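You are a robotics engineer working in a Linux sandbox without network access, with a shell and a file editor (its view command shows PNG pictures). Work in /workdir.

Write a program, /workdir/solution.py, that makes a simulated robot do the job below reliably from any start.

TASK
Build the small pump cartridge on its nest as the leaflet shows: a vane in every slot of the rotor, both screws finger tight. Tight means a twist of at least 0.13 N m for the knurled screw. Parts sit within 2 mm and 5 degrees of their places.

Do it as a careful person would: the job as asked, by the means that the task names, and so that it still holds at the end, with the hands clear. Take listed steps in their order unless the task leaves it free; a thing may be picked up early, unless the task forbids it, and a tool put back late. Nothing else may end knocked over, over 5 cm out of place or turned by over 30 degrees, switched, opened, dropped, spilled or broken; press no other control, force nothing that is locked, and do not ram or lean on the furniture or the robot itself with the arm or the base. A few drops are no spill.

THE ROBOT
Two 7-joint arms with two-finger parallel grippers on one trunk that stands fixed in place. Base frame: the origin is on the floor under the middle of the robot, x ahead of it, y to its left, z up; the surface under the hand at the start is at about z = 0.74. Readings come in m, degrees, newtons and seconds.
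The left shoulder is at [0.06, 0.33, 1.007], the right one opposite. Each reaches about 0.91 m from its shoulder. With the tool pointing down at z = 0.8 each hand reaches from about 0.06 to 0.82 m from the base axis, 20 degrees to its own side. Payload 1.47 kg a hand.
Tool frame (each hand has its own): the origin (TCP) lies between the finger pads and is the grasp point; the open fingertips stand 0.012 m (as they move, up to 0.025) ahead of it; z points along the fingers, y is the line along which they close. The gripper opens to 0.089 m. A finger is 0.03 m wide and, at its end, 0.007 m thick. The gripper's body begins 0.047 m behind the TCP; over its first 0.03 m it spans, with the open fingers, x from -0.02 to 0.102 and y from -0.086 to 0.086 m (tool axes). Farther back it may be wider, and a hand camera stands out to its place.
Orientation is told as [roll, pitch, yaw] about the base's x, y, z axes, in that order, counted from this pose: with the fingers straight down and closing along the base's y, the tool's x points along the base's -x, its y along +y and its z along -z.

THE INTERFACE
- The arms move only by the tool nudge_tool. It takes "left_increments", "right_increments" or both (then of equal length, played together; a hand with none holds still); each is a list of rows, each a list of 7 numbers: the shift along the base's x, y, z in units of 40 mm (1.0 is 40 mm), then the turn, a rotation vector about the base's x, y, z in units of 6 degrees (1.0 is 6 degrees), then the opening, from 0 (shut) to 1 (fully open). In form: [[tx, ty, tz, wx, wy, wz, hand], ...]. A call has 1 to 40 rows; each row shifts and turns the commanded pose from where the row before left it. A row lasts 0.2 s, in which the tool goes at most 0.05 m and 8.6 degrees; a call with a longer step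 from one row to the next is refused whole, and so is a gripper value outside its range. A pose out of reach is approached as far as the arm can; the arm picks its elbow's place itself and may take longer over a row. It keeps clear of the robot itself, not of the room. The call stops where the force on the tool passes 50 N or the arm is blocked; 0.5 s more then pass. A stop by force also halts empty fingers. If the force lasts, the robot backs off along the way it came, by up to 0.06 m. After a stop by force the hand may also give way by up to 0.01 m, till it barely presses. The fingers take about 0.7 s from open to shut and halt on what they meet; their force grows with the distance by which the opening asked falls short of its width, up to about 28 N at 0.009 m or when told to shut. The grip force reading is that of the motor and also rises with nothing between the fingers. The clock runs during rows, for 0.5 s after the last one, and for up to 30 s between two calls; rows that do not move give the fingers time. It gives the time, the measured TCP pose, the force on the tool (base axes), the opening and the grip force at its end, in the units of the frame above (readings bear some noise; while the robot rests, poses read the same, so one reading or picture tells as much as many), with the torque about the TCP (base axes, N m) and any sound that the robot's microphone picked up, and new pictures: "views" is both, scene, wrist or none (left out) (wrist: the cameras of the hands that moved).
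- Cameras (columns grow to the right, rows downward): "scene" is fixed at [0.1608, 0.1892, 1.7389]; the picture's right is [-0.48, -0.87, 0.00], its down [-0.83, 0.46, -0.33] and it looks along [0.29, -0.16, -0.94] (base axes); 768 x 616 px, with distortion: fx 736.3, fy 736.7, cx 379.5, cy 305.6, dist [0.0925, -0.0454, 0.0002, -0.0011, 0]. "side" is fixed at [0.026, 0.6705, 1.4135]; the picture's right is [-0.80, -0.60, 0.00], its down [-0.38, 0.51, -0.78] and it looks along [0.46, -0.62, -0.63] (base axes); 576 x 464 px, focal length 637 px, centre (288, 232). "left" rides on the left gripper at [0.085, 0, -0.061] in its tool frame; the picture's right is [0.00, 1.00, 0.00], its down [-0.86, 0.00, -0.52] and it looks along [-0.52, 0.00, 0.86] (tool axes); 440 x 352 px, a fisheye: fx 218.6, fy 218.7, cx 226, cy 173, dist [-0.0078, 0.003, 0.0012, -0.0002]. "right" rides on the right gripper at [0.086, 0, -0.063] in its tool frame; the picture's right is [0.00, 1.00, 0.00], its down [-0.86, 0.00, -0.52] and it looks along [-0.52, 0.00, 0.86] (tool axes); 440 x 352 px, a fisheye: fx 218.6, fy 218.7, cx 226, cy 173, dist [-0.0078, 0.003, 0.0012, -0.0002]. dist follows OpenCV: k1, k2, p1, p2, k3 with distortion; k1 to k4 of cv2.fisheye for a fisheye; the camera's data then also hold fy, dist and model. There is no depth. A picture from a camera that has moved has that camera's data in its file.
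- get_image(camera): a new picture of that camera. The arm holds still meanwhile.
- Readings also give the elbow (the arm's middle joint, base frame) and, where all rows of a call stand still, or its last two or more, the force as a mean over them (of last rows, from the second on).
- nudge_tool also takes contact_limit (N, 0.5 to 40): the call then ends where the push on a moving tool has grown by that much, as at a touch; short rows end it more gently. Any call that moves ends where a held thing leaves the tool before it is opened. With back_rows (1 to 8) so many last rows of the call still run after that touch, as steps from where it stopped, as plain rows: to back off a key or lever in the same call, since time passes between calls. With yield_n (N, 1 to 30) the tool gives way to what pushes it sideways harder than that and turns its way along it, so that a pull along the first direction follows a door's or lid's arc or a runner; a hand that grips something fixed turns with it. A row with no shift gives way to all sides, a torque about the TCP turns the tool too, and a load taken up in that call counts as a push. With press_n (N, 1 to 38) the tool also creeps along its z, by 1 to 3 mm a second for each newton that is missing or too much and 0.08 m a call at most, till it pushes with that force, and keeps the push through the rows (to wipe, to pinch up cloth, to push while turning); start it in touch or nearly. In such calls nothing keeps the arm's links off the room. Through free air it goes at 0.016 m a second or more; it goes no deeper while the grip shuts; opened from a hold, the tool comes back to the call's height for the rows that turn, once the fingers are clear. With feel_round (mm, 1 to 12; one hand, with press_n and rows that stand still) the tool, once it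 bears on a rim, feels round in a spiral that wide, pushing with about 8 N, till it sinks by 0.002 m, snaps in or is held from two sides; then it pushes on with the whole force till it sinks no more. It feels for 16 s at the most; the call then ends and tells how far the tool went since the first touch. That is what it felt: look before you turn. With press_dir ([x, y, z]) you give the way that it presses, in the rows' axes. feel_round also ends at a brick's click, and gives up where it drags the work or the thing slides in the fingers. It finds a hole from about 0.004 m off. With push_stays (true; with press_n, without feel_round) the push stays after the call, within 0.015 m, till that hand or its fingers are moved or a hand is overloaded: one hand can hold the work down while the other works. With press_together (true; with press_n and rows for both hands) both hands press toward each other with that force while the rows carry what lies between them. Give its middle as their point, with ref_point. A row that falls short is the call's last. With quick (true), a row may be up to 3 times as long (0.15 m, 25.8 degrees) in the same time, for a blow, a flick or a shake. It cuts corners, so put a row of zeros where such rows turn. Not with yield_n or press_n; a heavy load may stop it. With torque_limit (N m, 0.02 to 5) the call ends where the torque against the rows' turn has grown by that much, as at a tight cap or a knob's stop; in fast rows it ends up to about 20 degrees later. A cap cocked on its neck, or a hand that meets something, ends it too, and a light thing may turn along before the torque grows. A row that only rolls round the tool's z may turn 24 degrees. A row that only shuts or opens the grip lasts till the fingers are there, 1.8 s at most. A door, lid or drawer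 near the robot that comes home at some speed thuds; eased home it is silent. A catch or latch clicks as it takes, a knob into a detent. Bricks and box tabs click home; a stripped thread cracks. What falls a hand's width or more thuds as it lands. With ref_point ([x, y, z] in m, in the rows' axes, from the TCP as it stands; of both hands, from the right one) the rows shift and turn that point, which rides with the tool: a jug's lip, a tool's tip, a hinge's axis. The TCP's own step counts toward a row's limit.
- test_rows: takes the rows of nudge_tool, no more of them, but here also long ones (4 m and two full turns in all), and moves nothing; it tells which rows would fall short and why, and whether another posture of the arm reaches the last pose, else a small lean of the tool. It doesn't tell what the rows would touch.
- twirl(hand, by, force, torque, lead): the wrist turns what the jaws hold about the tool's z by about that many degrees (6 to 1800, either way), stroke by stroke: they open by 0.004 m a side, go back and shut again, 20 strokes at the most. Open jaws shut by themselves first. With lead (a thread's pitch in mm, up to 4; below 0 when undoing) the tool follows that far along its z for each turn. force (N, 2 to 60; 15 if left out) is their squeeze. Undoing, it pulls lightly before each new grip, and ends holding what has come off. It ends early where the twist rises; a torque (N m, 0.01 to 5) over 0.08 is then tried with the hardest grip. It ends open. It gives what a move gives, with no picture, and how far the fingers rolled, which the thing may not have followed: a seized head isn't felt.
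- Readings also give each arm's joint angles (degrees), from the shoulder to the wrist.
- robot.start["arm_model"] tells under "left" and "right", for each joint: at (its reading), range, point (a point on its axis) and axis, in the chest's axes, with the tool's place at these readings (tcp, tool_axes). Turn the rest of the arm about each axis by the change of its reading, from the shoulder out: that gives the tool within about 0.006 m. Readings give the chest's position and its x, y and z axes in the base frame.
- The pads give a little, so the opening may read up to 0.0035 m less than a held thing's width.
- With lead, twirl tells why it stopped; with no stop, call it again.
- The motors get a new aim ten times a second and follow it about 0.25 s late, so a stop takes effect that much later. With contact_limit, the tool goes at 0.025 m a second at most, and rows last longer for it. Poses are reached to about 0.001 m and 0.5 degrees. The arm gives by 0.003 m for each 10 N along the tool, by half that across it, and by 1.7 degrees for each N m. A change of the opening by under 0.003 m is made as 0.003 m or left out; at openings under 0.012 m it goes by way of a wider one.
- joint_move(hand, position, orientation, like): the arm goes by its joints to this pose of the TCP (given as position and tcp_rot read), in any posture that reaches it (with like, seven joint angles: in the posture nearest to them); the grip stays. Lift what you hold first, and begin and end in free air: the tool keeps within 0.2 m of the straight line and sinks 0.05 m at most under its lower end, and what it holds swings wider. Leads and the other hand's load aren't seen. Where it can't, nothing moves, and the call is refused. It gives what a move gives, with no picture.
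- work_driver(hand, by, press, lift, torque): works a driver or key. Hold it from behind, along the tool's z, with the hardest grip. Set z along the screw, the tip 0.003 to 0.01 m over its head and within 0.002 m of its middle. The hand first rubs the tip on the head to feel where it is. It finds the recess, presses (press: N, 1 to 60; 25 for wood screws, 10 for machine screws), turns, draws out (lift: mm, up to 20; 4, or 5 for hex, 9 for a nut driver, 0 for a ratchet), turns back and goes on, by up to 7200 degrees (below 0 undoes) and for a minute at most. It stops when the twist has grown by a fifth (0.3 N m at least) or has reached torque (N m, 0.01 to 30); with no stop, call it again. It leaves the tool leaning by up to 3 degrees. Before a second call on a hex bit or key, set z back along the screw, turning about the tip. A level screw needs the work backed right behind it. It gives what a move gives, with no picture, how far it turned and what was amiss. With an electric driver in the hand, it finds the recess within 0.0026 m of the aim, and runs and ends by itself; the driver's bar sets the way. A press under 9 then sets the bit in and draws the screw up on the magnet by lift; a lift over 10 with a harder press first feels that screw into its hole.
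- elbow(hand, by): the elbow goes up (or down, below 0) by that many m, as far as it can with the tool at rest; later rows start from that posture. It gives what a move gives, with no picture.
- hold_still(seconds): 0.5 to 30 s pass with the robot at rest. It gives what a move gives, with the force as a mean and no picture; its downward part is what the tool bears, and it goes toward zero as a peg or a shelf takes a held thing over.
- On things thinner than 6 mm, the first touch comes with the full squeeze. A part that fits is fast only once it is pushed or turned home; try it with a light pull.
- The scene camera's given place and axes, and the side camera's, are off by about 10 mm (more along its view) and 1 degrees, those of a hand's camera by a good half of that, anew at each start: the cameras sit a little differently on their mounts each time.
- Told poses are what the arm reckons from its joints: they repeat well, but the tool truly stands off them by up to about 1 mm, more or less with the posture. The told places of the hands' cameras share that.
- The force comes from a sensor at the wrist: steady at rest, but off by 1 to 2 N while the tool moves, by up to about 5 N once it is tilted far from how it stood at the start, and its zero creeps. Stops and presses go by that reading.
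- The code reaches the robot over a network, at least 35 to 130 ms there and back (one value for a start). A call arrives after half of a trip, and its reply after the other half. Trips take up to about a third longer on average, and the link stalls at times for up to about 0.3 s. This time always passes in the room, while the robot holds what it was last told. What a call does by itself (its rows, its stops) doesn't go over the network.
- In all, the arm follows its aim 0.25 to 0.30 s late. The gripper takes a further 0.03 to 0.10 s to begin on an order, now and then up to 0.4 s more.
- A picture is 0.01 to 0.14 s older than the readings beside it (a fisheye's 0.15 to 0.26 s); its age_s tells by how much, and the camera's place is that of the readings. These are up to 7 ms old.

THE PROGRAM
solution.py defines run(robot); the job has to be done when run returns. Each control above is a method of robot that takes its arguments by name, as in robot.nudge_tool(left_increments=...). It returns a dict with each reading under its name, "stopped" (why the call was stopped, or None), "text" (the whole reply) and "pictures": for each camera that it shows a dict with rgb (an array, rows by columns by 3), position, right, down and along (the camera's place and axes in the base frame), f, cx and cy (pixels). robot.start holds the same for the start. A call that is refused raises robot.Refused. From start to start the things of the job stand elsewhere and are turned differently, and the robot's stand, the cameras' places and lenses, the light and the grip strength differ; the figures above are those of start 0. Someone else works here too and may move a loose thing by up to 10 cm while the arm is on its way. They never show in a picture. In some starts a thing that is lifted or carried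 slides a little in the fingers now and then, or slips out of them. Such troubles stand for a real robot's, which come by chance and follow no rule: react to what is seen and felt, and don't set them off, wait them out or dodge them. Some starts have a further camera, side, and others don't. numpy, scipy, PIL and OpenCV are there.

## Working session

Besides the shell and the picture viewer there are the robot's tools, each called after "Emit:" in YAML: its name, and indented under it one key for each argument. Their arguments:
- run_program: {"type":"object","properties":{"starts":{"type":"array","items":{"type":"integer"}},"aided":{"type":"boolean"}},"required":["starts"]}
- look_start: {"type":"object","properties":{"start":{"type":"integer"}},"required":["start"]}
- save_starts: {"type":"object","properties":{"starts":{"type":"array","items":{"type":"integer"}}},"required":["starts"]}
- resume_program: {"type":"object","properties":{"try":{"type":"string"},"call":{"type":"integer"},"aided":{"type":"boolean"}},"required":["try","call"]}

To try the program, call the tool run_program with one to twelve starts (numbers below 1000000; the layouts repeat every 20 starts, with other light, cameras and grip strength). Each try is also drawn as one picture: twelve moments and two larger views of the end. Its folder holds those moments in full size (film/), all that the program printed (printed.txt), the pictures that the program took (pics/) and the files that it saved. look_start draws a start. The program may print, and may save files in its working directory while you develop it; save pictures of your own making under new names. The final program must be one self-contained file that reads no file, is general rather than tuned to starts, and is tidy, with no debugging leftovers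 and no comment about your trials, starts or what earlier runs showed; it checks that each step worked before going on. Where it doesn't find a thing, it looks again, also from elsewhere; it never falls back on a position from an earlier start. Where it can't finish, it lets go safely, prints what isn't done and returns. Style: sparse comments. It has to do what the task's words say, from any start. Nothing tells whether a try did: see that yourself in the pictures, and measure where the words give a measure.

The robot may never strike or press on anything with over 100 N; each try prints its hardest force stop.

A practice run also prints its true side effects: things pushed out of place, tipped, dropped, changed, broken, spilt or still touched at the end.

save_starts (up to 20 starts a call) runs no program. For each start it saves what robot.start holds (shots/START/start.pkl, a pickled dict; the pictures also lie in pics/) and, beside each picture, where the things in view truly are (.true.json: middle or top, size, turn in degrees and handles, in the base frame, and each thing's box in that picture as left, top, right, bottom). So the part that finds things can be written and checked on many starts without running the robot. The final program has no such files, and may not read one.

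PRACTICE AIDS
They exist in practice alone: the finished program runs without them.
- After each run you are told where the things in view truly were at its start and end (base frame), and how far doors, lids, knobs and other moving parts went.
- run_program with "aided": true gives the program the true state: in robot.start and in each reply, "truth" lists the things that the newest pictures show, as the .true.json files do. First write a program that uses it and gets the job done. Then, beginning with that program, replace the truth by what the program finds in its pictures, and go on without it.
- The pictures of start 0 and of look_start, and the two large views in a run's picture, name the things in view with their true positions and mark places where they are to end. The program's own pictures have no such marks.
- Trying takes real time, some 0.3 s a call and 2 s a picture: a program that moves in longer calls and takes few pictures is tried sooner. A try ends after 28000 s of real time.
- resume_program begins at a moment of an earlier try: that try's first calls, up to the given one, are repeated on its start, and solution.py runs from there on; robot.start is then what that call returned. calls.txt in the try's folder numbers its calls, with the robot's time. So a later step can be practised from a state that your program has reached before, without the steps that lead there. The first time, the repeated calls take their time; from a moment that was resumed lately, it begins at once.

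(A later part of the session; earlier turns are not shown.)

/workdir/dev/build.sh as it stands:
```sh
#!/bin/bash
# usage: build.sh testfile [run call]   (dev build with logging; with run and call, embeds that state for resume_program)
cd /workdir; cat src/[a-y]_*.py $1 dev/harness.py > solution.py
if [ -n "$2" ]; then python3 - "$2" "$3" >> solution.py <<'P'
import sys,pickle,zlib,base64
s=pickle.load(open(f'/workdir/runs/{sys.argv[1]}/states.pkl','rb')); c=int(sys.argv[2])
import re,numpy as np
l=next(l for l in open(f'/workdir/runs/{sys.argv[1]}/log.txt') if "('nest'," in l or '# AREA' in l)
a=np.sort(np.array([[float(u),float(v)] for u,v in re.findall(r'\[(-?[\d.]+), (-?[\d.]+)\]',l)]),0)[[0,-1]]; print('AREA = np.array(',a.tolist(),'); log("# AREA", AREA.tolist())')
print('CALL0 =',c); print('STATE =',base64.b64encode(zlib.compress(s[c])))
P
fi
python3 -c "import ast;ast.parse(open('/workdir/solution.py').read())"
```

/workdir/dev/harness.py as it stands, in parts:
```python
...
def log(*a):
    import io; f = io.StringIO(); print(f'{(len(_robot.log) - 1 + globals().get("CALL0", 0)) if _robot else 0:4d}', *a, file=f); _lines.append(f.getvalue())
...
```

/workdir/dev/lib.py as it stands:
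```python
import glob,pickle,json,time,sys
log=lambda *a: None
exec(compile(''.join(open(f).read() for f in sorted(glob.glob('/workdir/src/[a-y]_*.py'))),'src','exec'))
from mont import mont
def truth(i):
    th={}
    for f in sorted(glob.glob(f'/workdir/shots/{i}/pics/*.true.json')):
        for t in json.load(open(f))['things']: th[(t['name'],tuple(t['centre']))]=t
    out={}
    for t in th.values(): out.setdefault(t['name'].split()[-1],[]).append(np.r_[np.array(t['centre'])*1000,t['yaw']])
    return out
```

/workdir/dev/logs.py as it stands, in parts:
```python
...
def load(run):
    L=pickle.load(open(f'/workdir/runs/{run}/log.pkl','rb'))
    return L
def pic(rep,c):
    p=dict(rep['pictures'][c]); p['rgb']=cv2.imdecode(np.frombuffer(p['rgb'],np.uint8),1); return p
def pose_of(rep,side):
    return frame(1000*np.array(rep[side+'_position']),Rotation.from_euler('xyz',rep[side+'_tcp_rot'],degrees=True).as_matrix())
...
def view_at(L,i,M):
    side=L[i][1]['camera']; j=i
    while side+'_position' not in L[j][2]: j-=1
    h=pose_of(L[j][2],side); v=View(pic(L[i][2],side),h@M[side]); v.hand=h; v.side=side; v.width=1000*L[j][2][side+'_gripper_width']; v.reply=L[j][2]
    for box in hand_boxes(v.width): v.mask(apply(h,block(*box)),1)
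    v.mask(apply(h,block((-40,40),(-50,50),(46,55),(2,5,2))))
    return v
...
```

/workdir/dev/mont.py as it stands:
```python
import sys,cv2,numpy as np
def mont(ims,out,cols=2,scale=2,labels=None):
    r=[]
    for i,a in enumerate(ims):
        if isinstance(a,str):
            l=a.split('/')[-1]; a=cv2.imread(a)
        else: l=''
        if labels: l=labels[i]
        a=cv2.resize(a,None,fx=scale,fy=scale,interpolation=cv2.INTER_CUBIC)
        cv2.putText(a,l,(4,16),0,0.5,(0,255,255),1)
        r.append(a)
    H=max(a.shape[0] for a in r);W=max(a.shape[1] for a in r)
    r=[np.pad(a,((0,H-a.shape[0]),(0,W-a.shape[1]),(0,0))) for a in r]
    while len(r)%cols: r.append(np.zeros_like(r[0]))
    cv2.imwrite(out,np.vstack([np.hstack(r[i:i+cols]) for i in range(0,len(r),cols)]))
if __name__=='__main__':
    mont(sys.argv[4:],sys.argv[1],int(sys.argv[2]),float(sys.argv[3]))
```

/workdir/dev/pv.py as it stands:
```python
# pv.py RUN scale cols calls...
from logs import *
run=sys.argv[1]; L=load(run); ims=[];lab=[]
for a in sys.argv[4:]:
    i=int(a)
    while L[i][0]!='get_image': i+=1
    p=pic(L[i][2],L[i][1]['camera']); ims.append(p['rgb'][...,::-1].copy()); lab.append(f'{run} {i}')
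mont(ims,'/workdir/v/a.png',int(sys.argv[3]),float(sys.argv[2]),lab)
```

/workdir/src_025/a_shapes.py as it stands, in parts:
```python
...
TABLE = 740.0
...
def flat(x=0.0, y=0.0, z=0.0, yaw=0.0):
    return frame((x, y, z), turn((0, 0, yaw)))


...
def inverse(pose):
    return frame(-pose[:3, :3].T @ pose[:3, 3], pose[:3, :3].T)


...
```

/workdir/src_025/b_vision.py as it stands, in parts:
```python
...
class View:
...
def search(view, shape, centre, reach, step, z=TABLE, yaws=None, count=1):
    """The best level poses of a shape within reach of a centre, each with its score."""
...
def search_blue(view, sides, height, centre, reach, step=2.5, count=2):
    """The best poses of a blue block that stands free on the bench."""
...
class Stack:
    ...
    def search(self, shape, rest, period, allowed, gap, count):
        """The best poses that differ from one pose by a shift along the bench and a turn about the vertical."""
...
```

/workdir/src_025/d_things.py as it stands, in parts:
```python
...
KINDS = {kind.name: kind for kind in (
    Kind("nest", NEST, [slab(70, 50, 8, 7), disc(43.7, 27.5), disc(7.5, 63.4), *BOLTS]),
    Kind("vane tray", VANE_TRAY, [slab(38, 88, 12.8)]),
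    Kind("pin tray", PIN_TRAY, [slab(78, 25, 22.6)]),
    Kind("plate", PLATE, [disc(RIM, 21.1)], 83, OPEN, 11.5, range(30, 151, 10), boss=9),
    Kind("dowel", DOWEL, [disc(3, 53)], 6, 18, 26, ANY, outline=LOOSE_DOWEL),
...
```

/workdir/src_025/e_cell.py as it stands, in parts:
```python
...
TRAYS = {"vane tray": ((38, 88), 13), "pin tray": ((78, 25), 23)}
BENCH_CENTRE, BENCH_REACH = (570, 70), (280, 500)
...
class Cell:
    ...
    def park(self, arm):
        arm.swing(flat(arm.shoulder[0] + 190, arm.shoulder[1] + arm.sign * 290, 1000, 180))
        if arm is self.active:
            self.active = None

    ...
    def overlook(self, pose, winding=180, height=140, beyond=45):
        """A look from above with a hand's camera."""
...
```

Emit:
save_starts:
  starts: [1000,1001,1002,1003,1004,1005,1006,1007,1008,1009,1010,1011,1012,1013,1014,1015,1016,1017,1018,1019]

```text
shots/1000: start.pkl, pics/000_scene.true.json, pics/000_right.true.json, pics/000_left.true.json, pics/000_side.true.json
shots/1001: start.pkl, pics/000_scene.true.json, pics/000_right.true.json, pics/000_left.true.json, pics/000_side.true.json
shots/1002: start.pkl, pics/000_scene.true.json, pics/000_right.true.json, pics/000_left.true.json, pics/000_side.true.json
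shots/1003: start.pkl, pics/000_scene.true.json, pics/000_right.true.json, pics/000_left.true.json, pics/000_side.true.json
shots/1004: start.pkl, pics/000_scene.true.json, pics/000_right.true.json, pics/000_left.true.json, pics/000_side.true.json
shots/1005: start.pkl, pics/000_scene.true.json, pics/000_right.true.json, pics/000_left.true.json, pics/000_side.true.json
shots/1006: start.pkl, pics/000_scene.true.json, pics/000_right.true.json, pics/000_left.true.json, pics/000_side.true.json
shots/1007: start.pkl, pics/000_scene.true.json, pics/000_right.true.json, pics/000_left.true.json, pics/000_side.true.json
shots/1008: start.pkl, pics/000_scene.true.json, pics/000_right.true.json, pics/000_left.true.json, pics/000_side.true.json
shots/1009: start.pkl, pics/000_scene.true.json, pics/000_right.true.json, pics/000_left.true.json, pics/000_side.true.json
shots/1010: start.pkl, pics/000_scene.true.json, pics/000_right.true.json, pics/000_left.true.json, pics/000_side.true.json
shots/1011: start.pkl, pics/000_scene.true.json, pics/000_right.true.json, pics/000_left.true.json, pics/000_side.true.json
shots/1012: start.pkl, pics/000_scene.true.json, pics/000_right.true.json, pics/000_left.true.json, pics/000_side.true.json
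shots/1013: start.pkl, pics/000_scene.true.json, pics/000_right.true.json, pics/000_left.true.json, pics/000_side.true.json
shots/1014: start.pkl, pics/000_scene.true.json, pics/000_right.true.json, pics/000_left.true.json, pics/000_side.true.json
shots/1015: start.pkl, pics/000_scene.true.json, pics/000_right.true.json, pics/000_left.true.json, pics/000_side.true.json
shots/1016: start.pkl, pics/000_scene.true.json, pics/000_right.true.json, pics/000_left.true.json, pics/000_side.true.json
shots/1017: start.pkl, pics/000_scene.true.json, pics/000_right.true.json, pics/000_left.true.json, pics/000_side.true.json
shots/1018: start.pkl, pics/000_scene.true.json, pics/000_right.true.json, pics/000_left.true.json, pics/000_side.true.json
shots/1019: start.pkl, pics/000_scene.true.json, pics/000_right.true.json, pics/000_left.true.json, pics/000_side.true.json
```

```bash
cd /workdir && cat > dev/sv.py <<'E'
MAXCALLS = 200
def run(robot):
    cell = Cell(robot)
    for arm in cell.arms: cell.park(arm)
    robot.get_image(camera="scene")
    if "side" in robot.start["pictures"]: robot.get_image(camera="side")
    for y, windings in ((350, (90, 270)), (150, (270, 90)), (-50, (90, 270)), (-250, (270, 90))):
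        for w in windings:
            v = cell.overlook(flat(520, y, TABLE), w, 200, 0)
            log("look", cell.active.side, y, w, cell.active.joints.round())
    cell.park(cell.active)
E
bash dev/build.sh dev/sv.py
```

```text
(no output)
```

Emit:
run_program:
  starts: [0,1,2,3,4,5,6,7,8,49,37,10]
  aided: true

```text
start 0: the program ran to its end; ended at 55 s after 24 calls; force stops 0; side effects: none; picture: runs/027_start0/film.png
truly, at the start (base frame, m): outlet plate middle [0.439, 0.147, 0.75], turned -46.0 degrees; small cam ring middle [0.578, 0.389, 0.752], turned 142.0 degrees; slotted rotor middle [0.582, -0.06, 0.752], turned 71.0 degrees; small vane middle [0.412, -0.025, 0.757], turned -28.0 degrees; small vane middle [0.396, -0.055, 0.757], turned -28.0 degrees; small vane middle [0.38, -0.085, 0.757], turned -28.0 degrees; small vane middle [0.364, -0.115, 0.757], turned -28.0 degrees; small vane middle [0.348, -0.145, 0.757], turned -28.0 degrees; small vane middle [0.447, -0.044, 0.757], turned -28.0 degrees; small vane middle [0.431, -0.074, 0.757], turned -28.0 degrees; small vane middle [0.415, -0.104, 0.757], turned -28.0 degrees; small vane middle [0.399, -0.134, 0.757], turned -28.0 degrees; small vane middle [0.383, -0.164, 0.757], turned -28.0 degrees; inlet cover middle [0.587, 0.235, 0.753], turned -130.0 degrees; short dowel middle [0.531, -0.146, 0.771], turned -76.0 degrees; short dowel middle [0.541, -0.185, 0.771], turned -76.0 degrees
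truly, at the end (base frame, m): outlet plate middle [0.439, 0.147, 0.75], turned -46.0 degrees; small cam ring middle [0.578, 0.389, 0.752], turned 142.0 degrees; slotted rotor middle [0.582, -0.06, 0.752], turned 71.0 degrees; small vane middle [0.412, -0.025, 0.757], turned -28.0 degrees; small vane middle [0.396, -0.055, 0.757], turned -28.0 degrees; small vane middle [0.38, -0.085, 0.757], turned -28.0 degrees; small vane middle [0.364, -0.115, 0.757], turned -28.0 degrees; small vane middle [0.348, -0.145, 0.757], turned -28.0 degrees; small vane middle [0.447, -0.044, 0.757], turned -28.0 degrees; small vane middle [0.431, -0.074, 0.757], turned -28.0 degrees; small vane middle [0.415, -0.104, 0.757], turned -28.0 degrees; small vane middle [0.399, -0.134, 0.757], turned -28.0 degrees; small vane middle [0.383, -0.164, 0.757], turned -28.0 degrees; inlet cover middle [0.587, 0.235, 0.753], turned -130.0 degrees; short dowel middle [0.531, -0.146, 0.771], turned -76.0 degrees; short dowel middle [0.541, -0.185, 0.771], turned -76.0 degrees
 real 59 cpu 1

start 1: the program ran to its end; ended at 58 s after 24 calls; force stops 0; side effects: none; picture: runs/027_start1/film.png
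truly, at the start (base frame, m): outlet plate middle [0.603, -0.002, 0.75], turned 171.0 degrees; small cam ring middle [0.373, -0.066, 0.752], turned -1.0 degrees; slotted rotor middle [0.563, 0.124, 0.752], turned -102.0 degrees; small vane middle [0.391, -0.155, 0.757], turned -13.0 degrees; small vane middle [0.384, -0.188, 0.757], turned -13.0 degrees; small vane middle [0.376, -0.221, 0.757], turned -13.0 degrees; small vane middle [0.369, -0.254, 0.757], turned -13.0 degrees; small vane middle [0.361, -0.287, 0.757], turned -13.0 degrees; small vane middle [0.43, -0.163, 0.757], turned -13.0 degrees; small vane middle [0.423, -0.196, 0.757], turned -13.0 degrees; small vane middle [0.415, -0.23, 0.757], turned -13.0 degrees; small vane middle [0.408, -0.263, 0.757], turned -13.0 degrees; small vane middle [0.401, -0.296, 0.757], turned -13.0 degrees; inlet cover middle [0.458, 0.204, 0.753], turned 93.0 degrees; short dowel middle [0.601, -0.104, 0.771], turned -115.0 degrees; short dowel middle [0.584, -0.14, 0.771], turned -115.0 degrees
truly, at the end (base frame, m): outlet plate middle [0.603, -0.002, 0.75], turned 171.0 degrees; small cam ring middle [0.373, -0.066, 0.752], turned -1.0 degrees; slotted rotor middle [0.563, 0.124, 0.752], turned -102.0 degrees; small vane middle [0.391, -0.155, 0.757], turned -13.0 degrees; small vane middle [0.384, -0.188, 0.757], turned -13.0 degrees; small vane middle [0.376, -0.221, 0.757], turned -13.0 degrees; small vane middle [0.369, -0.254, 0.757], turned -13.0 degrees; small vane middle [0.361, -0.287, 0.757], turned -13.0 degrees; small vane middle [0.43, -0.163, 0.757], turned -13.0 degrees; small vane middle [0.423, -0.196, 0.757], turned -13.0 degrees; small vane middle [0.415, -0.23, 0.757], turned -13.0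 degrees; small vane middle [0.408, -0.263, 0.757], turned -13.0 degrees; small vane middle [0.401, -0.296, 0.757], turned -13.0 degrees; inlet cover middle [0.458, 0.204, 0.753], turned 93.0 degrees; short dowel middle [0.601, -0.104, 0.771], turned -115.0 degrees; short dowel middle [0.584, -0.14, 0.771], turned -115.0 degrees
 real 53 cpu 1

start 2: the program ran to its end; ended at 53 s after 24 calls; force stops 0; side effects: none; picture: runs/027_start2/film.png
truly, at the start (base frame, m): outlet plate middle [0.694, 0.096, 0.75], turned -153.0 degrees; small cam ring middle [0.484, 0.252, 0.752], turned 72.0 degrees; slotted rotor middle [0.508, 0.069, 0.752], turned 98.0 degrees; small vane middle [0.487, -0.042, 0.757], turned -15.0 degrees; small vane middle [0.478, -0.075, 0.757], turned -15.0 degrees; small vane middle [0.469, -0.108, 0.757], turned -15.0 degrees; small vane middle [0.46, -0.14, 0.757], turned -15.0 degrees; small vane middle [0.451, -0.173, 0.757], turned -15.0 degrees; small vane middle [0.525, -0.052, 0.757], turned -15.0 degrees; small vane middle [0.516, -0.085, 0.757], turned -15.0 degrees; small vane middle [0.508, -0.118, 0.757], turned -15.0 degrees; small vane middle [0.499, -0.151, 0.757], turned -15.0 degrees; small vane middle [0.49, -0.184, 0.757], turned -15.0 degrees; inlet cover middle [0.625, 0.36, 0.753], turned 166.0 degrees; short dowel middle [0.612, -0.065, 0.771], turned -88.0 degrees; short dowel middle [0.613, -0.105, 0.771], turned -88.0 degrees
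truly, at the end (base frame, m): outlet plate middle [0.694, 0.096, 0.75], turned -153.0 degrees; small cam ring middle [0.484, 0.252, 0.752], turned 72.0 degrees; slotted rotor middle [0.508, 0.069, 0.752], turned 98.0 degrees; small vane middle [0.487, -0.042, 0.757], turned -15.0 degrees; small vane middle [0.478, -0.075, 0.757], turned -15.0 degrees; small vane middle [0.469, -0.108, 0.757], turned -15.0 degrees; small vane middle [0.46, -0.14, 0.757], turned -15.0 degrees; small vane middle [0.451, -0.173, 0.757], turned -15.0 degrees; small vane middle [0.525, -0.052, 0.757], turned -15.0 degrees; small vane middle [0.516, -0.085, 0.757], turned -15.0 degrees; small vane middle [0.508, -0.118, 0.757], turned -15.0 degrees; small vane middle [0.499, -0.151, 0.757], turned -15.0 degrees; small vane middle [0.49, -0.184, 0.757], turned -15.0 degrees; inlet cover middle [0.625, 0.36, 0.753], turned 166.0 degrees; short dowel middle [0.612, -0.065, 0.771], turned -88.0 degrees; short dowel middle [0.613, -0.105, 0.771], turned -88.0 degrees
 real 57 cpu 1

start 3: the program ran to its end; ended at 55 s after 24 calls; force stops 0; side effects: none; picture: runs/027_start3/film.png
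truly, at the start (base frame, m): outlet plate middle [0.453, 0.114, 0.75], turned -148.0 degrees; small cam ring middle [0.672, 0.435, 0.752], turned -93.0 degrees; slotted rotor middle [0.67, -0.104, 0.752], turned 150.0 degrees; small vane middle [0.39, -0.036, 0.757], turned 11.0 degrees; small vane middle [0.397, -0.069, 0.757], turned 11.0 degrees; small vane middle [0.403, -0.103, 0.757], turned 11.0 degrees; small vane middle [0.409, -0.136, 0.757], turned 11.0 degrees; small vane middle [0.416, -0.169, 0.757], turned 11.0 degrees; small vane middle [0.429, -0.028, 0.757], turned 11.0 degrees; small vane middle [0.436, -0.062, 0.757], turned 11.0 degrees; small vane middle [0.442, -0.095, 0.757], turned 11.0 degrees; small vane middle [0.449, -0.129, 0.757], turned 11.0 degrees; small vane middle [0.455, -0.162, 0.757], turned 11.0 degrees; inlet cover middle [0.645, 0.153, 0.753], turned 31.0 degrees; short dowel middle [0.544, -0.096, 0.771], turned -79.0 degrees; short dowel middle [0.551, -0.136, 0.771], turned -79.0 degrees
truly, at the end (base frame, m): outlet plate middle [0.453, 0.114, 0.75], turned -148.0 degrees; small cam ring middle [0.672, 0.435, 0.752], turned -93.0 degrees; slotted rotor middle [0.67, -0.104, 0.752], turned 150.0 degrees; small vane middle [0.39, -0.036, 0.757], turned 11.0 degrees; small vane middle [0.397, -0.069, 0.757], turned 11.0 degrees; small vane middle [0.403, -0.103, 0.757], turned 11.0 degrees; small vane middle [0.409, -0.136, 0.757], turned 11.0 degrees; small vane middle [0.416, -0.169, 0.757], turned 11.0 degrees; small vane middle [0.429, -0.028, 0.757], turned 11.0 degrees; small vane middle [0.436, -0.062, 0.757], turned 11.0 degrees; small vane middle [0.442, -0.095, 0.757], turned 11.0 degrees; small vane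 middle [0.449, -0.129, 0.757], turned 11.0 degrees; small vane middle [0.455, -0.162, 0.757], turned 11.0 degrees; inlet cover middle [0.645, 0.153, 0.753], turned 31.0 degrees; short dowel middle [0.544, -0.096, 0.771], turned -79.0 degrees; short dowel middle [0.551, -0.136, 0.771], turned -79.0 degrees
 real 58 cpu 1

start 4: the program ran to its end; ended at 56 s after 24 calls; force stops 0; side effects: none; picture: runs/027_start4/film.png
truly, at the start (base frame, m): outlet plate middle [0.676, 0.41, 0.75], turned -60.0 degrees; small cam ring middle [0.535, 0.366, 0.752], turned 56.0 degrees; slotted rotor middle [0.501, 0.093, 0.752], turned 118.0 degrees; small vane middle [0.576, -0.108, 0.757], turned -27.0 degrees; small vane middle [0.561, -0.138, 0.757], turned -27.0 degrees; small vane middle [0.545, -0.169, 0.757], turned -27.0 degrees; small vane middle [0.53, -0.199, 0.757], turned -27.0 degrees; small vane middle [0.514, -0.229, 0.757], turned -27.0 degrees; small vane middle [0.612, -0.126, 0.757], turned -27.0 degrees; small vane middle [0.596, -0.157, 0.757], turned -27.0 degrees; small vane middle [0.581, -0.187, 0.757], turned -27.0 degrees; small vane middle [0.565, -0.217, 0.757], turned -27.0 degrees; small vane middle [0.55, -0.247, 0.757], turned -27.0 degrees; inlet cover middle [0.523, 0.2, 0.753], turned -85.0 degrees; short dowel middle [0.711, 0.001, 0.771], turned -103.0 degrees; short dowel middle [0.702, -0.038, 0.771], turned -103.0 degrees
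truly, at the end (base frame, m): outlet plate middle [0.676, 0.41, 0.75], turned -60.0 degrees; small cam ring middle [0.535, 0.366, 0.752], turned 56.0 degrees; slotted rotor middle [0.501, 0.093, 0.752], turned 118.0 degrees; small vane middle [0.576, -0.108, 0.757], turned -27.0 degrees; small vane middle [0.561, -0.138, 0.757], turned -27.0 degrees; small vane middle [0.545, -0.169, 0.757], turned -27.0 degrees; small vane middle [0.53, -0.199, 0.757], turned -27.0 degrees; small vane middle [0.514, -0.229, 0.757], turned -27.0 degrees; small vane middle [0.612, -0.126, 0.757], turned -27.0 degrees; small vane middle [0.596, -0.157, 0.757], turned -27.0 degrees; small vane middle [0.581, -0.187, 0.757], turned -27.0 degrees; small vane middle [0.565, -0.217, 0.757], turned -27.0 degrees; small vane middle [0.55, -0.247, 0.757], turned -27.0 degrees; inlet cover middle [0.523, 0.2, 0.753], turned -85.0 degrees; short dowel middle [0.711, 0.001, 0.771], turned -103.0 degrees; short dowel middle [0.702, -0.038, 0.771], turned -103.0 degrees
 real 62 cpu 1

start 5: the program ran to its end; ended at 54 s after 24 calls; force stops 0; side effects: none; picture: runs/027_start5/film.png
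truly, at the start (base frame, m): outlet plate middle [0.587, 0.167, 0.75], turned -97.0 degrees; small cam ring middle [0.516, 0.385, 0.752], turned -107.0 degrees; slotted rotor middle [0.759, 0.097, 0.752], turned 96.0 degrees; small vane middle [0.561, -0.038, 0.757], turned -18.0 degrees; small vane middle [0.55, -0.07, 0.757], turned -18.0 degrees; small vane middle [0.54, -0.103, 0.757], turned -18.0 degrees; small vane middle [0.53, -0.135, 0.757], turned -18.0 degrees; small vane middle [0.52, -0.168, 0.757], turned -18.0 degrees; small vane middle [0.599, -0.05, 0.757], turned -18.0 degrees; small vane middle [0.589, -0.082, 0.757], turned -18.0 degrees; small vane middle [0.578, -0.115, 0.757], turned -18.0 degrees; small vane middle [0.568, -0.147, 0.757], turned -18.0 degrees; small vane middle [0.558, -0.18, 0.757], turned -18.0 degrees; inlet cover middle [0.688, 0.323, 0.753], turned -50.0 degrees; short dowel middle [0.683, -0.057, 0.771], turned -62.0 degrees; short dowel middle [0.702, -0.093, 0.771], turned -62.0 degrees
truly, at the end (base frame, m): outlet plate middle [0.587, 0.167, 0.75], turned -97.0 degrees; small cam ring middle [0.516, 0.385, 0.752], turned -107.0 degrees; slotted rotor middle [0.759, 0.097, 0.752], turned 96.0 degrees; small vane middle [0.561, -0.038, 0.757], turned -18.0 degrees; small vane middle [0.55, -0.07, 0.757], turned -18.0 degrees; small vane middle [0.54, -0.103, 0.757], turned -18.0 degrees; small vane middle [0.53, -0.135, 0.757], turned -18.0 degrees; small vane middle [0.52, -0.168, 0.757], turned -18.0 degrees; small vane middle [0.599, -0.05, 0.757], turned -18.0 degrees; small vane middle [0.589, -0.082, 0.757], turned -18.0 degrees; small vane middle [0.578, -0.115, 0.757], turned -18.0 degrees; small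 vane middle [0.568, -0.147, 0.757], turned -18.0 degrees; small vane middle [0.558, -0.18, 0.757], turned -18.0 degrees; inlet cover middle [0.688, 0.323, 0.753], turned -50.0 degrees; short dowel middle [0.683, -0.057, 0.771], turned -62.0 degrees; short dowel middle [0.702, -0.093, 0.771], turned -62.0 degrees
 real 62 cpu 1

start 6: the program ran to its end; ended at 54 s after 24 calls; force stops 0; side effects: none; picture: runs/027_start6/film.png
truly, at the start (base frame, m): outlet plate middle [0.632, 0.242, 0.75], turned -45.0 degrees; small cam ring middle [0.596, 0.382, 0.752], turned 95.0 degrees; slotted rotor middle [0.486, 0.162, 0.752], turned -64.0 degrees; small vane middle [0.434, -0.075, 0.757], turned 1.0 degrees; small vane middle [0.435, -0.109, 0.757], turned 1.0 degrees; small vane middle [0.435, -0.143, 0.757], turned 1.0 degrees; small vane middle [0.436, -0.177, 0.757], turned 1.0 degrees; small vane middle [0.437, -0.211, 0.757], turned 1.0 degrees; small vane middle [0.474, -0.074, 0.757], turned 1.0 degrees; small vane middle [0.475, -0.108, 0.757], turned 1.0 degrees; small vane middle [0.475, -0.142, 0.757], turned 1.0 degrees; small vane middle [0.476, -0.176, 0.757], turned 1.0 degrees; small vane middle [0.477, -0.21, 0.757], turned 1.0 degrees; inlet cover middle [0.643, 0.043, 0.753], turned -135.0 degrees; short dowel middle [0.65, -0.129, 0.771], turned -75.0 degrees; short dowel middle [0.661, -0.168, 0.771], turned -75.0 degrees
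truly, at the end (base frame, m): outlet plate middle [0.632, 0.242, 0.75], turned -45.0 degrees; small cam ring middle [0.596, 0.382, 0.752], turned 95.0 degrees; slotted rotor middle [0.486, 0.162, 0.752], turned -64.0 degrees; small vane middle [0.434, -0.075, 0.757], turned 1.0 degrees; small vane middle [0.435, -0.109, 0.757], turned 1.0 degrees; small vane middle [0.435, -0.143, 0.757], turned 1.0 degrees; small vane middle [0.436, -0.177, 0.757], turned 1.0 degrees; small vane middle [0.437, -0.211, 0.757], turned 1.0 degrees; small vane middle [0.474, -0.074, 0.757], turned 1.0 degrees; small vane middle [0.475, -0.108, 0.757], turned 1.0 degrees; small vane middle [0.475, -0.142, 0.757], turned 1.0 degrees; small vane middle [0.476, -0.176, 0.757], turned 1.0 degrees; small vane middle [0.477, -0.21, 0.757], turned 1.0 degrees; inlet cover middle [0.643, 0.043, 0.753], turned -135.0 degrees; short dowel middle [0.65, -0.129, 0.771], turned -75.0 degrees; short dowel middle [0.661, -0.168, 0.771], turned -75.0 degrees
 real 54 cpu 1

start 7: the program ran to its end; ended at 55 s after 24 calls; force stops 0; side effects: none; picture: runs/027_start7/film.png
truly, at the start (base frame, m): outlet plate middle [0.604, 0.1, 0.75], turned -120.0 degrees; small cam ring middle [0.445, 0.275, 0.752], turned -139.0 degrees; slotted rotor middle [0.407, -0.061, 0.752], turned 58.0 degrees; small vane middle [0.447, -0.151, 0.757], turned -15.0 degrees; small vane middle [0.438, -0.184, 0.757], turned -15.0 degrees; small vane middle [0.429, -0.217, 0.757], turned -15.0 degrees; small vane middle [0.42, -0.25, 0.757], turned -15.0 degrees; small vane middle [0.412, -0.283, 0.757], turned -15.0 degrees; small vane middle [0.485, -0.162, 0.757], turned -15.0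 degrees; small vane middle [0.477, -0.195, 0.757], turned -15.0 degrees; small vane middle [0.468, -0.227, 0.757], turned -15.0 degrees; small vane middle [0.459, -0.26, 0.757], turned -15.0 degrees; small vane middle [0.45, -0.293, 0.757], turned -15.0 degrees; inlet cover middle [0.602, 0.35, 0.753], turned -61.0 degrees; short dowel middle [0.573, -0.206, 0.771], turned -100.0 degrees; short dowel middle [0.566, -0.245, 0.771], turned -100.0 degrees
truly, at the end (base frame, m): outlet plate middle [0.604, 0.1, 0.75], turned -120.0 degrees; small cam ring middle [0.445, 0.275, 0.752], turned -139.0 degrees; slotted rotor middle [0.407, -0.061, 0.752], turned 58.0 degrees; small vane middle [0.447, -0.151, 0.757], turned -15.0 degrees; small vane middle [0.438, -0.184, 0.757], turned -15.0 degrees; small vane middle [0.429, -0.217, 0.757], turned -15.0 degrees; small vane middle [0.42, -0.25, 0.757], turned -15.0 degrees; small vane middle [0.412, -0.283, 0.757], turned -15.0 degrees; small vane middle [0.485, -0.162, 0.757], turned -15.0 degrees; small vane middle [0.477, -0.195, 0.757], turned -15.0 degrees; small vane middle [0.468, -0.227, 0.757], turned -15.0 degrees; small vane middle [0.459, -0.26, 0.757], turned -15.0 degrees; small vane middle [0.45, -0.293, 0.757], turned -15.0 degrees; inlet cover middle [0.602, 0.35, 0.753], turned -61.0 degrees; short dowel middle [0.573, -0.206, 0.771], turned -100.0 degrees; short dowel middle [0.566, -0.245, 0.771], turned -100.0 degrees
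 real 54 cpu 1

start 8: the program ran to its end; ended at 55 s after 24 calls; force stops 0; side effects: none; picture: runs/027_start8/film.png
truly, at the start (base frame, m): outlet plate middle [0.552, 0.072, 0.75], turned -97.0 degrees; small cam ring middle [0.518, 0.368, 0.752], turned 151.0 degrees; slotted rotor middle [0.586, 0.178, 0.752], turned -12.0 degrees; small vane middle [0.506, -0.062, 0.757], turned -3.0 degrees; small vane middle [0.504, -0.096, 0.757], turned -3.0 degrees; small vane middle [0.502, -0.13, 0.757], turned -3.0 degrees; small vane middle [0.5, -0.164, 0.757], turned -3.0 degrees; small vane middle [0.498, -0.198, 0.757], turned -3.0 degrees; small vane middle [0.546, -0.065, 0.757], turned -3.0 degrees; small vane middle [0.544, -0.099, 0.757], turned -3.0 degrees; small vane middle [0.542, -0.133, 0.757], turned -3.0 degrees; small vane middle [0.54, -0.167, 0.757], turned -3.0 degrees; small vane middle [0.538, -0.2, 0.757], turned -3.0 degrees; inlet cover middle [0.681, 0.404, 0.753], turned 132.0 degrees; short dowel middle [0.661, -0.143, 0.771], turned -61.0 degrees; short dowel middle [0.68, -0.178, 0.771], turned -61.0 degrees
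truly, at the end (base frame, m): outlet plate middle [0.552, 0.072, 0.75], turned -97.0 degrees; small cam ring middle [0.518, 0.368, 0.752], turned 151.0 degrees; slotted rotor middle [0.586, 0.178, 0.752], turned -12.0 degrees; small vane middle [0.506, -0.062, 0.757], turned -3.0 degrees; small vane middle [0.504, -0.096, 0.757], turned -3.0 degrees; small vane middle [0.502, -0.13, 0.757], turned -3.0 degrees; small vane middle [0.5, -0.164, 0.757], turned -3.0 degrees; small vane middle [0.498, -0.198, 0.757], turned -3.0 degrees; small vane middle [0.546, -0.065, 0.757], turned -3.0 degrees; small vane middle [0.544, -0.099, 0.757], turned -3.0 degrees; small vane middle [0.542, -0.133, 0.757], turned -3.0 degrees; small vane middle [0.54, -0.167, 0.757], turned -3.0 degrees; small vane middle [0.538, -0.2, 0.757], turned -3.0 degrees; inlet cover middle [0.681, 0.404, 0.753], turned 132.0 degrees; short dowel middle [0.661, -0.143, 0.771], turned -61.0 degrees; short dowel middle [0.68, -0.178, 0.771], turned -61.0 degrees
 real 54 cpu 1

start 49: the program ran to its end; ended at 56 s after 24 calls; force stops 0; side effects: none; picture: runs/027_start49/film.png
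truly, at the start (base frame, m): outlet plate middle [0.395, 0.063, 0.75], turned 179.0 degrees; small cam ring middle [0.487, 0.429, 0.752], turned -41.0 degrees; slotted rotor middle [0.477, 0.161, 0.752], turned -159.0 degrees; small vane middle [0.366, -0.127, 0.757], turned 9.0 degrees; small vane middle [0.372, -0.161, 0.757], turned 9.0 degrees; small vane middle [0.377, -0.195, 0.757], turned 9.0 degrees; small vane middle [0.383, -0.228, 0.757], turned 9.0 degrees; small vane middle [0.388, -0.262, 0.757], turned 9.0 degrees; small vane middle [0.406, -0.121, 0.757], turned 9.0 degrees; small vane middle [0.411, -0.154, 0.757], turned 9.0 degrees; small vane middle [0.417, -0.188, 0.757], turned 9.0 degrees; small vane middle [0.422, -0.222, 0.757], turned 9.0 degrees; small vane middle [0.428, -0.255, 0.757], turned 9.0 degrees; inlet cover middle [0.562, 0.274, 0.753], turned -105.0 degrees; short dowel middle [0.509, -0.068, 0.771], turned -71.0 degrees; short dowel middle [0.521, -0.106, 0.771], turned -71.0 degrees
truly, at the end (base frame, m): outlet plate middle [0.395, 0.063, 0.75], turned 179.0 degrees; small cam ring middle [0.487, 0.429, 0.752], turned -41.0 degrees; slotted rotor middle [0.477, 0.161, 0.752], turned -159.0 degrees; small vane middle [0.366, -0.127, 0.757], turned 9.0 degrees; small vane middle [0.372, -0.161, 0.757], turned 9.0 degrees; small vane middle [0.377, -0.195, 0.757], turned 9.0 degrees; small vane middle [0.383, -0.228, 0.757], turned 9.0 degrees; small vane middle [0.388, -0.262, 0.757], turned 9.0 degrees; small vane middle [0.406, -0.121, 0.757], turned 9.0 degrees; small vane middle [0.411, -0.154, 0.757], turned 9.0 degrees; small vane middle [0.417, -0.188, 0.757], turned 9.0 degrees; small vane middle [0.422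, -0.222, 0.757], turned 9.0 degrees; small vane middle [0.428, -0.255, 0.757], turned 9.0 degrees; inlet cover middle [0.562, 0.274, 0.753], turned -105.0 degrees; short dowel middle [0.509, -0.068, 0.771], turned -71.0 degrees; short dowel middle [0.521, -0.106, 0.771], turned -71.0 degrees
 real 68 cpu 1

start 37: the program ran to its end; ended at 54 s after 24 calls; force stops 0; side effects: none; picture: runs/027_start37/film.png
truly, at the start (base frame, m): outlet plate middle [0.592, 0.197, 0.75], turned -92.0 degrees; small cam ring middle [0.431, 0.191, 0.752], turned -119.0 degrees; slotted rotor middle [0.656, 0.068, 0.752], turned 57.0 degrees; small vane middle [0.462, -0.042, 0.757], turned -12.0 degrees; small vane middle [0.455, -0.076, 0.757], turned -12.0 degrees; small vane middle [0.448, -0.109, 0.757], turned -12.0 degrees; small vane middle [0.441, -0.142, 0.757], turned -12.0 degrees; small vane middle [0.433, -0.175, 0.757], turned -12.0 degrees; small vane middle [0.501, -0.051, 0.757], turned -12.0 degrees; small vane middle [0.494, -0.084, 0.757], turned -12.0 degrees; small vane middle [0.487, -0.117, 0.757], turned -12.0 degrees; small vane middle [0.48, -0.15, 0.757], turned -12.0 degrees; small vane middle [0.472, -0.184, 0.757], turned -12.0 degrees; inlet cover middle [0.554, 0.38, 0.753], turned 161.0 degrees; short dowel middle [0.593, -0.091, 0.771], turned -101.0 degrees; short dowel middle [0.585, -0.13, 0.771], turned -101.0 degrees
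truly, at the end (base frame, m): outlet plate middle [0.592, 0.197, 0.75], turned -92.0 degrees; small cam ring middle [0.431, 0.191, 0.752], turned -119.0 degrees; slotted rotor middle [0.656, 0.068, 0.752], turned 57.0 degrees; small vane middle [0.462, -0.042, 0.757], turned -12.0 degrees; small vane middle [0.455, -0.076, 0.757], turned -12.0 degrees; small vane middle [0.448, -0.109, 0.757], turned -12.0 degrees; small vane middle [0.441, -0.142, 0.757], turned -12.0 degrees; small vane middle [0.433, -0.175, 0.757], turned -12.0 degrees; small vane middle [0.501, -0.051, 0.757], turned -12.0 degrees; small vane middle [0.494, -0.084, 0.757], turned -12.0 degrees; small vane middle [0.487, -0.117, 0.757], turned -12.0 degrees; small vane middle [0.48, -0.15, 0.757], turned -12.0 degrees; small vane middle [0.472, -0.184, 0.757], turned -12.0 degrees; inlet cover middle [0.554, 0.38, 0.753], turned 161.0 degrees; short dowel middle [0.593, -0.091, 0.771], turned -101.0 degrees; short dowel middle [0.585, -0.13, 0.771], turned -101.0 degrees
 real 60 cpu 1

start 10: the program ran to its end; ended at 55 s after 24 calls; force stops 0; side effects: none; picture: runs/027_start10/film.png
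truly, at the start (base frame, m): outlet plate middle [0.484, 0.199, 0.75], turned -40.0 degrees; small cam ring middle [0.618, 0.227, 0.752], turned 158.0 degrees; slotted rotor middle [0.52, 0.029, 0.752], turned 64.0 degrees; small vane middle [0.525, -0.098, 0.757], turned 8.0 degrees; small vane middle [0.53, -0.132, 0.757], turned 8.0 degrees; small vane middle [0.534, -0.166, 0.757], turned 8.0 degrees; small vane middle [0.539, -0.199, 0.757], turned 8.0 degrees; small vane middle [0.543, -0.233, 0.757], turned 8.0 degrees; small vane middle [0.565, -0.093, 0.757], turned 8.0 degrees; small vane middle [0.569, -0.127, 0.757], turned 8.0 degrees; small vane middle [0.574, -0.16, 0.757], turned 8.0 degrees; small vane middle [0.578, -0.194, 0.757], turned 8.0 degrees; small vane middle [0.583, -0.228, 0.757], turned 8.0 degrees; inlet cover middle [0.667, 0.398, 0.753], turned 82.0 degrees; short dowel middle [0.649, -0.032, 0.771], turned -61.0 degrees; short dowel middle [0.668, -0.067, 0.771], turned -61.0 degrees
truly, at the end (base frame, m): outlet plate middle [0.484, 0.199, 0.75], turned -40.0 degrees; small cam ring middle [0.618, 0.227, 0.752], turned 158.0 degrees; slotted rotor middle [0.52, 0.029, 0.752], turned 64.0 degrees; small vane middle [0.525, -0.098, 0.757], turned 8.0 degrees; small vane middle [0.53, -0.132, 0.757], turned 8.0 degrees; small vane middle [0.534, -0.166, 0.757], turned 8.0 degrees; small vane middle [0.539, -0.199, 0.757], turned 8.0 degrees; small vane middle [0.543, -0.233, 0.757], turned 8.0 degrees; small vane middle [0.565, -0.093, 0.757], turned 8.0 degrees; small vane middle [0.569, -0.127, 0.757], turned 8.0 degrees; small vane middle [0.574, -0.16, 0.757], turned 8.0 degrees; small vane middle [0.578, -0.194, 0.757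], turned 8.0 degrees; small vane middle [0.583, -0.228, 0.757], turned 8.0 degrees; inlet cover middle [0.667, 0.398, 0.753], turned 82.0 degrees; short dowel middle [0.649, -0.032, 0.771], turned -61.0 degrees; short dowel middle [0.668, -0.067, 0.771], turned -61.0 degrees
 real 61 cpu 1
```

```bash
cd /workdir && cp dev/final_025.py solution.py && python3 - <<'E'
import glob, json, re, os
for n in range(1000,1020):
    d=json.load(open(f'shots/{n}/pics/000_scene.json')); print(n,[round(x,2) for x in d['position']],round(d['along'][2],2), end=' | ')
E
echo; cat dev/logs.py; grep -h STOP runs/027_*/log.txt | head; cat runs/027_start49/log.txt; cd dev && python3 pv.py 027_start49 0.75 4 $(python3 - <<'E'
from logs import *
L=load('027_start49'); print(*[i for i,l in enumerate(L) if l[0]=='get_image'][2:])
E
)
```

```text
1000 [0.41, 0.21, 1.77] -0.99 | 1001 [0.32, 0.01, 1.76] -0.98 | 1002 [0.37, 0.4, 1.73] -0.93 | 1003 [0.29, 0.06, 1.8] -0.99 | 1004 [0.3, 0.03, 1.78] -0.97 | 1005 [0.26, -0.01, 1.7] -0.93 | 1006 [0.33, 0.07, 1.78] -0.97 | 1007 [0.13, 0.19, 2.07] -0.94 | 1008 [0.37, 0.04, 1.77] -0.98 | 1009 [0.14, -0.06, 1.76] -0.95 | 1010 [0.39, 0.15, 1.76] -0.98 | 1011 [0.62, 0.0, 1.78] -0.99 | 1012 [0.19, -0.13, 1.76] -0.97 | 1013 [0.16, -0.11, 1.69] -0.94 | 1014 [0.35, -0.06, 1.76] -0.97 | 1015 [0.44, 0.13, 1.78] -0.99 | 1016 [0.05, 0.08, 2.03] -0.94 | 1017 [0.64, -0.1, 1.71] -0.97 | 1018 [0.22, -0.26, 1.73] -0.93 | 1019 [0.04, 0.04, 2.05] -0.95 | 
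from lib import *
np.set_printoptions(suppress=True, linewidth=200, precision=2)
def load(run):
    L=pickle.load(open(f'/workdir/runs/{run}/log.pkl','rb'))
    return L
def pic(rep,c):
    p=dict(rep['pictures'][c]); p['rgb']=cv2.imdecode(np.frombuffer(p['rgb'],np.uint8),1); return p
def pose_of(rep,side):
    return frame(1000*np.array(rep[side+'_position']),Rotation.from_euler('xyz',rep[side+'_tcp_rot'],degrees=True).as_matrix())
import re
def mounts(run,L):
    out={}; nests={}
    for line in open(next(f for f in (f'/workdir/runs/{run}/log.txt',f'/workdir/runs/{run}/printed.txt') if glob.glob(f))):
        m=re.match(r'\s*(\d+) mount \[(.*?)\] nest \[(.*?)\]',line)
        if m:
            side=L[int(m[1])][1]['camera']; x=np.array(m[2].split(),float)
            out[side]=inverse(pose_of(L[0][2],side))@View(pic(L[0][2],side)).told@twist(x); n=np.array(m[3].split(),float); nests[side]=flat(n[0],n[1],TABLE,n[2])
    return out,nests
def view_at(L,i,M):
    side=L[i][1]['camera']; j=i
    while side+'_position' not in L[j][2]: j-=1
    h=pose_of(L[j][2],side); v=View(pic(L[i][2],side),h@M[side]); v.hand=h; v.side=side; v.width=1000*L[j][2][side+'_gripper_width']; v.reply=L[j][2]
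    for box in hand_boxes(v.width): v.mask(apply(h,block(*box)),1)
    v.mask(apply(h,block((-40,40),(-50,50),(46,55),(2,5,2))))
    return v
def draw(v,shape,pose,scale=3,colour=(0,255,0),im=None):
    if im is None: im=cv2.resize(np.clip(v.rgb[...,::-1],0,255).astype(np.uint8),None,fx=scale,fy=scale,interpolation=cv2.INTER_CUBIC)
    e=shape.seen_from(apply(inverse(pose),v.pose[:3,3])); p=v.project(apply(pose,e[:,:3])); p=p[v.shows(p)]
    for q in (p+0.5)*scale-0.5: cv2.circle(im,(int(round(q[0])),int(round(q[1]))),1,colour,-1)
    return im
import io
def restore(blob):
    class U(pickle.Unpickler):
        def persistent_load(s, i):
            return None if i in('robot','reply') else KINDS[i[5:]] if i.startswith('kind:') else globals()[i[6:]]
    return U(io.BytesIO(blob)).load()
def states(run): return pickle.load(open(f'/workdir/runs/{run}/states.pkl','rb'))
   1 swing left [-56. -25.  -1. 136.  -0.  70. -56.] 0.7
   2 swing right [-56. -25.  -1. 136.  -0.  69. -56.] 1.0
   5 swing left [ -8.  -0.   6. 122.   0.  59. -90.] 0.8
   7 look left 350 90 [ -8.  -0.   6. 122.  -0.  58. -90.]
   9 look left 350 270 [ -7.   0.   5. 122.   0.  58.  90.]
  11 look left 150 270 [  6.   7.  16. 114.  -2.  60.  92.]
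  13 look left 150 90 [ -2.   7.  25. 114.  -4.  60. -87.]
  15 look left -50 90 [ 18.  28.  27.  87. -14.  68. -81.]
  17 look left -50 270 [40. 26. -0. 87.  0. 67. 90.]
  18 swing left [-56. -25.  -1. 136.  -0.  69. -56.] 0.7
  19 swing right [  4.   1.   6. 120.  -0.  58.  90.] 0.3
  21 look right -250 270 [  3.   1.   6. 120.   0.  59.  90.]
  23 look right -250 90 [  2.   1.   8. 120.  -0.  59. -90.]
  24 swing right [-55. -25.  -1. 136.  -0.  69. -56.] 0.7
```

View /workdir/v/a.png

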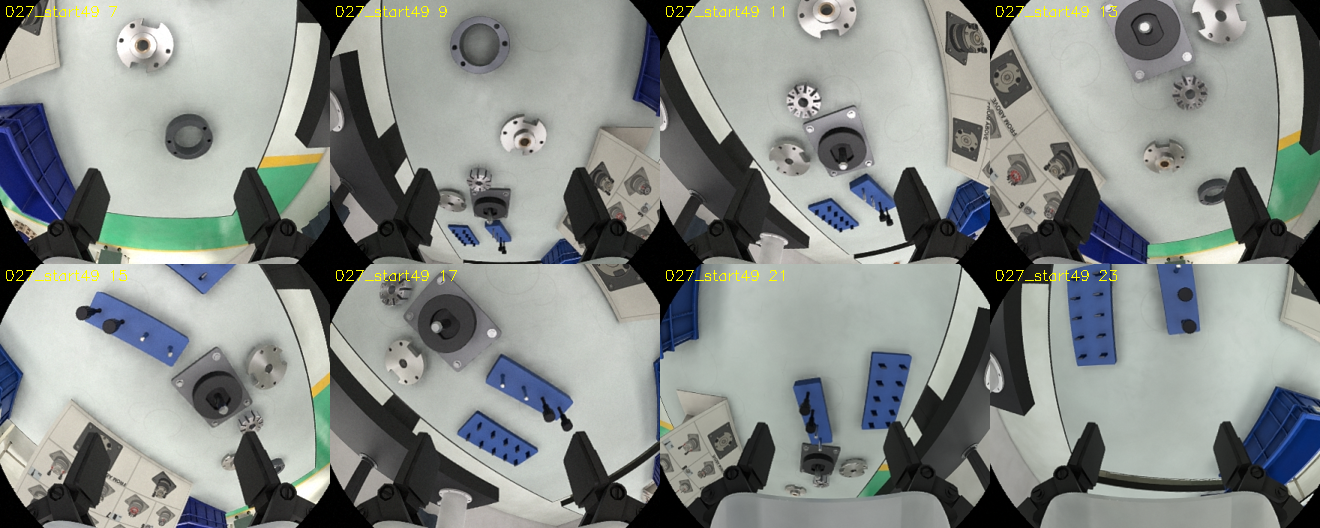

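```bash
cd /workdir/dev && cat lib.py | head -20; cat > svy.py <<'E'
from logs import *
import time
def views_of(run):
    L=load(run); M={s:inverse(pose_of(L[0][2],s))@View(pic(L[0][2],s)).told for s in('left','right')}
    idx=[i for i,l in enumerate(L) if l[0]=='get_image']
    fixed=[View(pic(L[i][2],L[i][1]['camera'])) for i in idx if L[i][1]['camera'] in('scene','side')]
    hands=[view_at(L,i,M) for i in idx if L[i][1]['camera'] in('left','right')]
    T={}
    tr=[t for l in L for t in (l[2].get('truth') or [])]
    for k,n in(('plate','plate'),('ring','ring'),('rotor','rotor'),('cover','cover')):
        t=next(t for t in tr if n in t['name']); T[k]=(1000*np.array(t['centre'][:2]),t['yaw'])
    v=np.unique(np.round([t['centre'][:2] for t in L[0][2]['truth']+tr if 'vane' in t['name']],3),axis=0); T['vane tray']=(1000*(v.min(0)+v.max(0))/2,next(t['yaw'] for t in tr if 'vane' in t['name']))
    d=np.array([t['centre'][:2] for t in tr if 'dowel' in t['name'] or 'screw' in t['name']]); T['pin tray']=(1000*(d.min(0)+d.max(0))/2,next(t['yaw'] for t in tr if 'dowel' in t['name']))
    return fixed,hands,T
if __name__=='__main__':
  out={}
  for run in sys.argv[1:]:
    fixed,hands,T=views_of(run); t0=time.time(); H={}
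    for name in ("nest","plate","ring","rotor","cover","vane tray","pin tray"):
        H[name]=[search_blue(v,*TRAYS[name],BENCH_CENTRE,BENCH_REACH) if name in TRAYS else search(v,KINDS[name].shape,BENCH_CENTRE,BENCH_REACH,1.6,count=4) for v in fixed+hands]
    print(run,round(time.time()-t0,1),flush=True); pickle.dump((H,T),open(f'/tmp/svy_{run}.pkl','wb'))
E
R=$(ls ../runs | grep ^027_); (python3 svy.py $(echo $R | cut -d' ' -f1-6) & python3 svy.py $(echo $R | cut -d' ' -f7-12); wait)
```

```text
import glob,pickle,json,time,sys
log=lambda *a: None
exec(compile(''.join(open(f).read() for f in sorted(glob.glob('/workdir/src/[a-y]_*.py'))),'src','exec'))
from mont import mont
def truth(i):
    th={}
    for f in sorted(glob.glob(f'/workdir/shots/{i}/pics/*.true.json')):
        for t in json.load(open(f))['things']: th[(t['name'],tuple(t['centre']))]=t
    out={}
    for t in th.values(): out.setdefault(t['name'].split()[-1],[]).append(np.r_[np.array(t['centre'])*1000,t['yaw']])
    return out
027_start0 77.4
027_start4 77.8
027_start49 72.5
027_start1 73.1
027_start10 73.5
027_start5 74.3
027_start2 79.0
027_start6 79.3
027_start3 76.1
027_start7 75.2
027_start37 73.8
027_start8 73.9
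```

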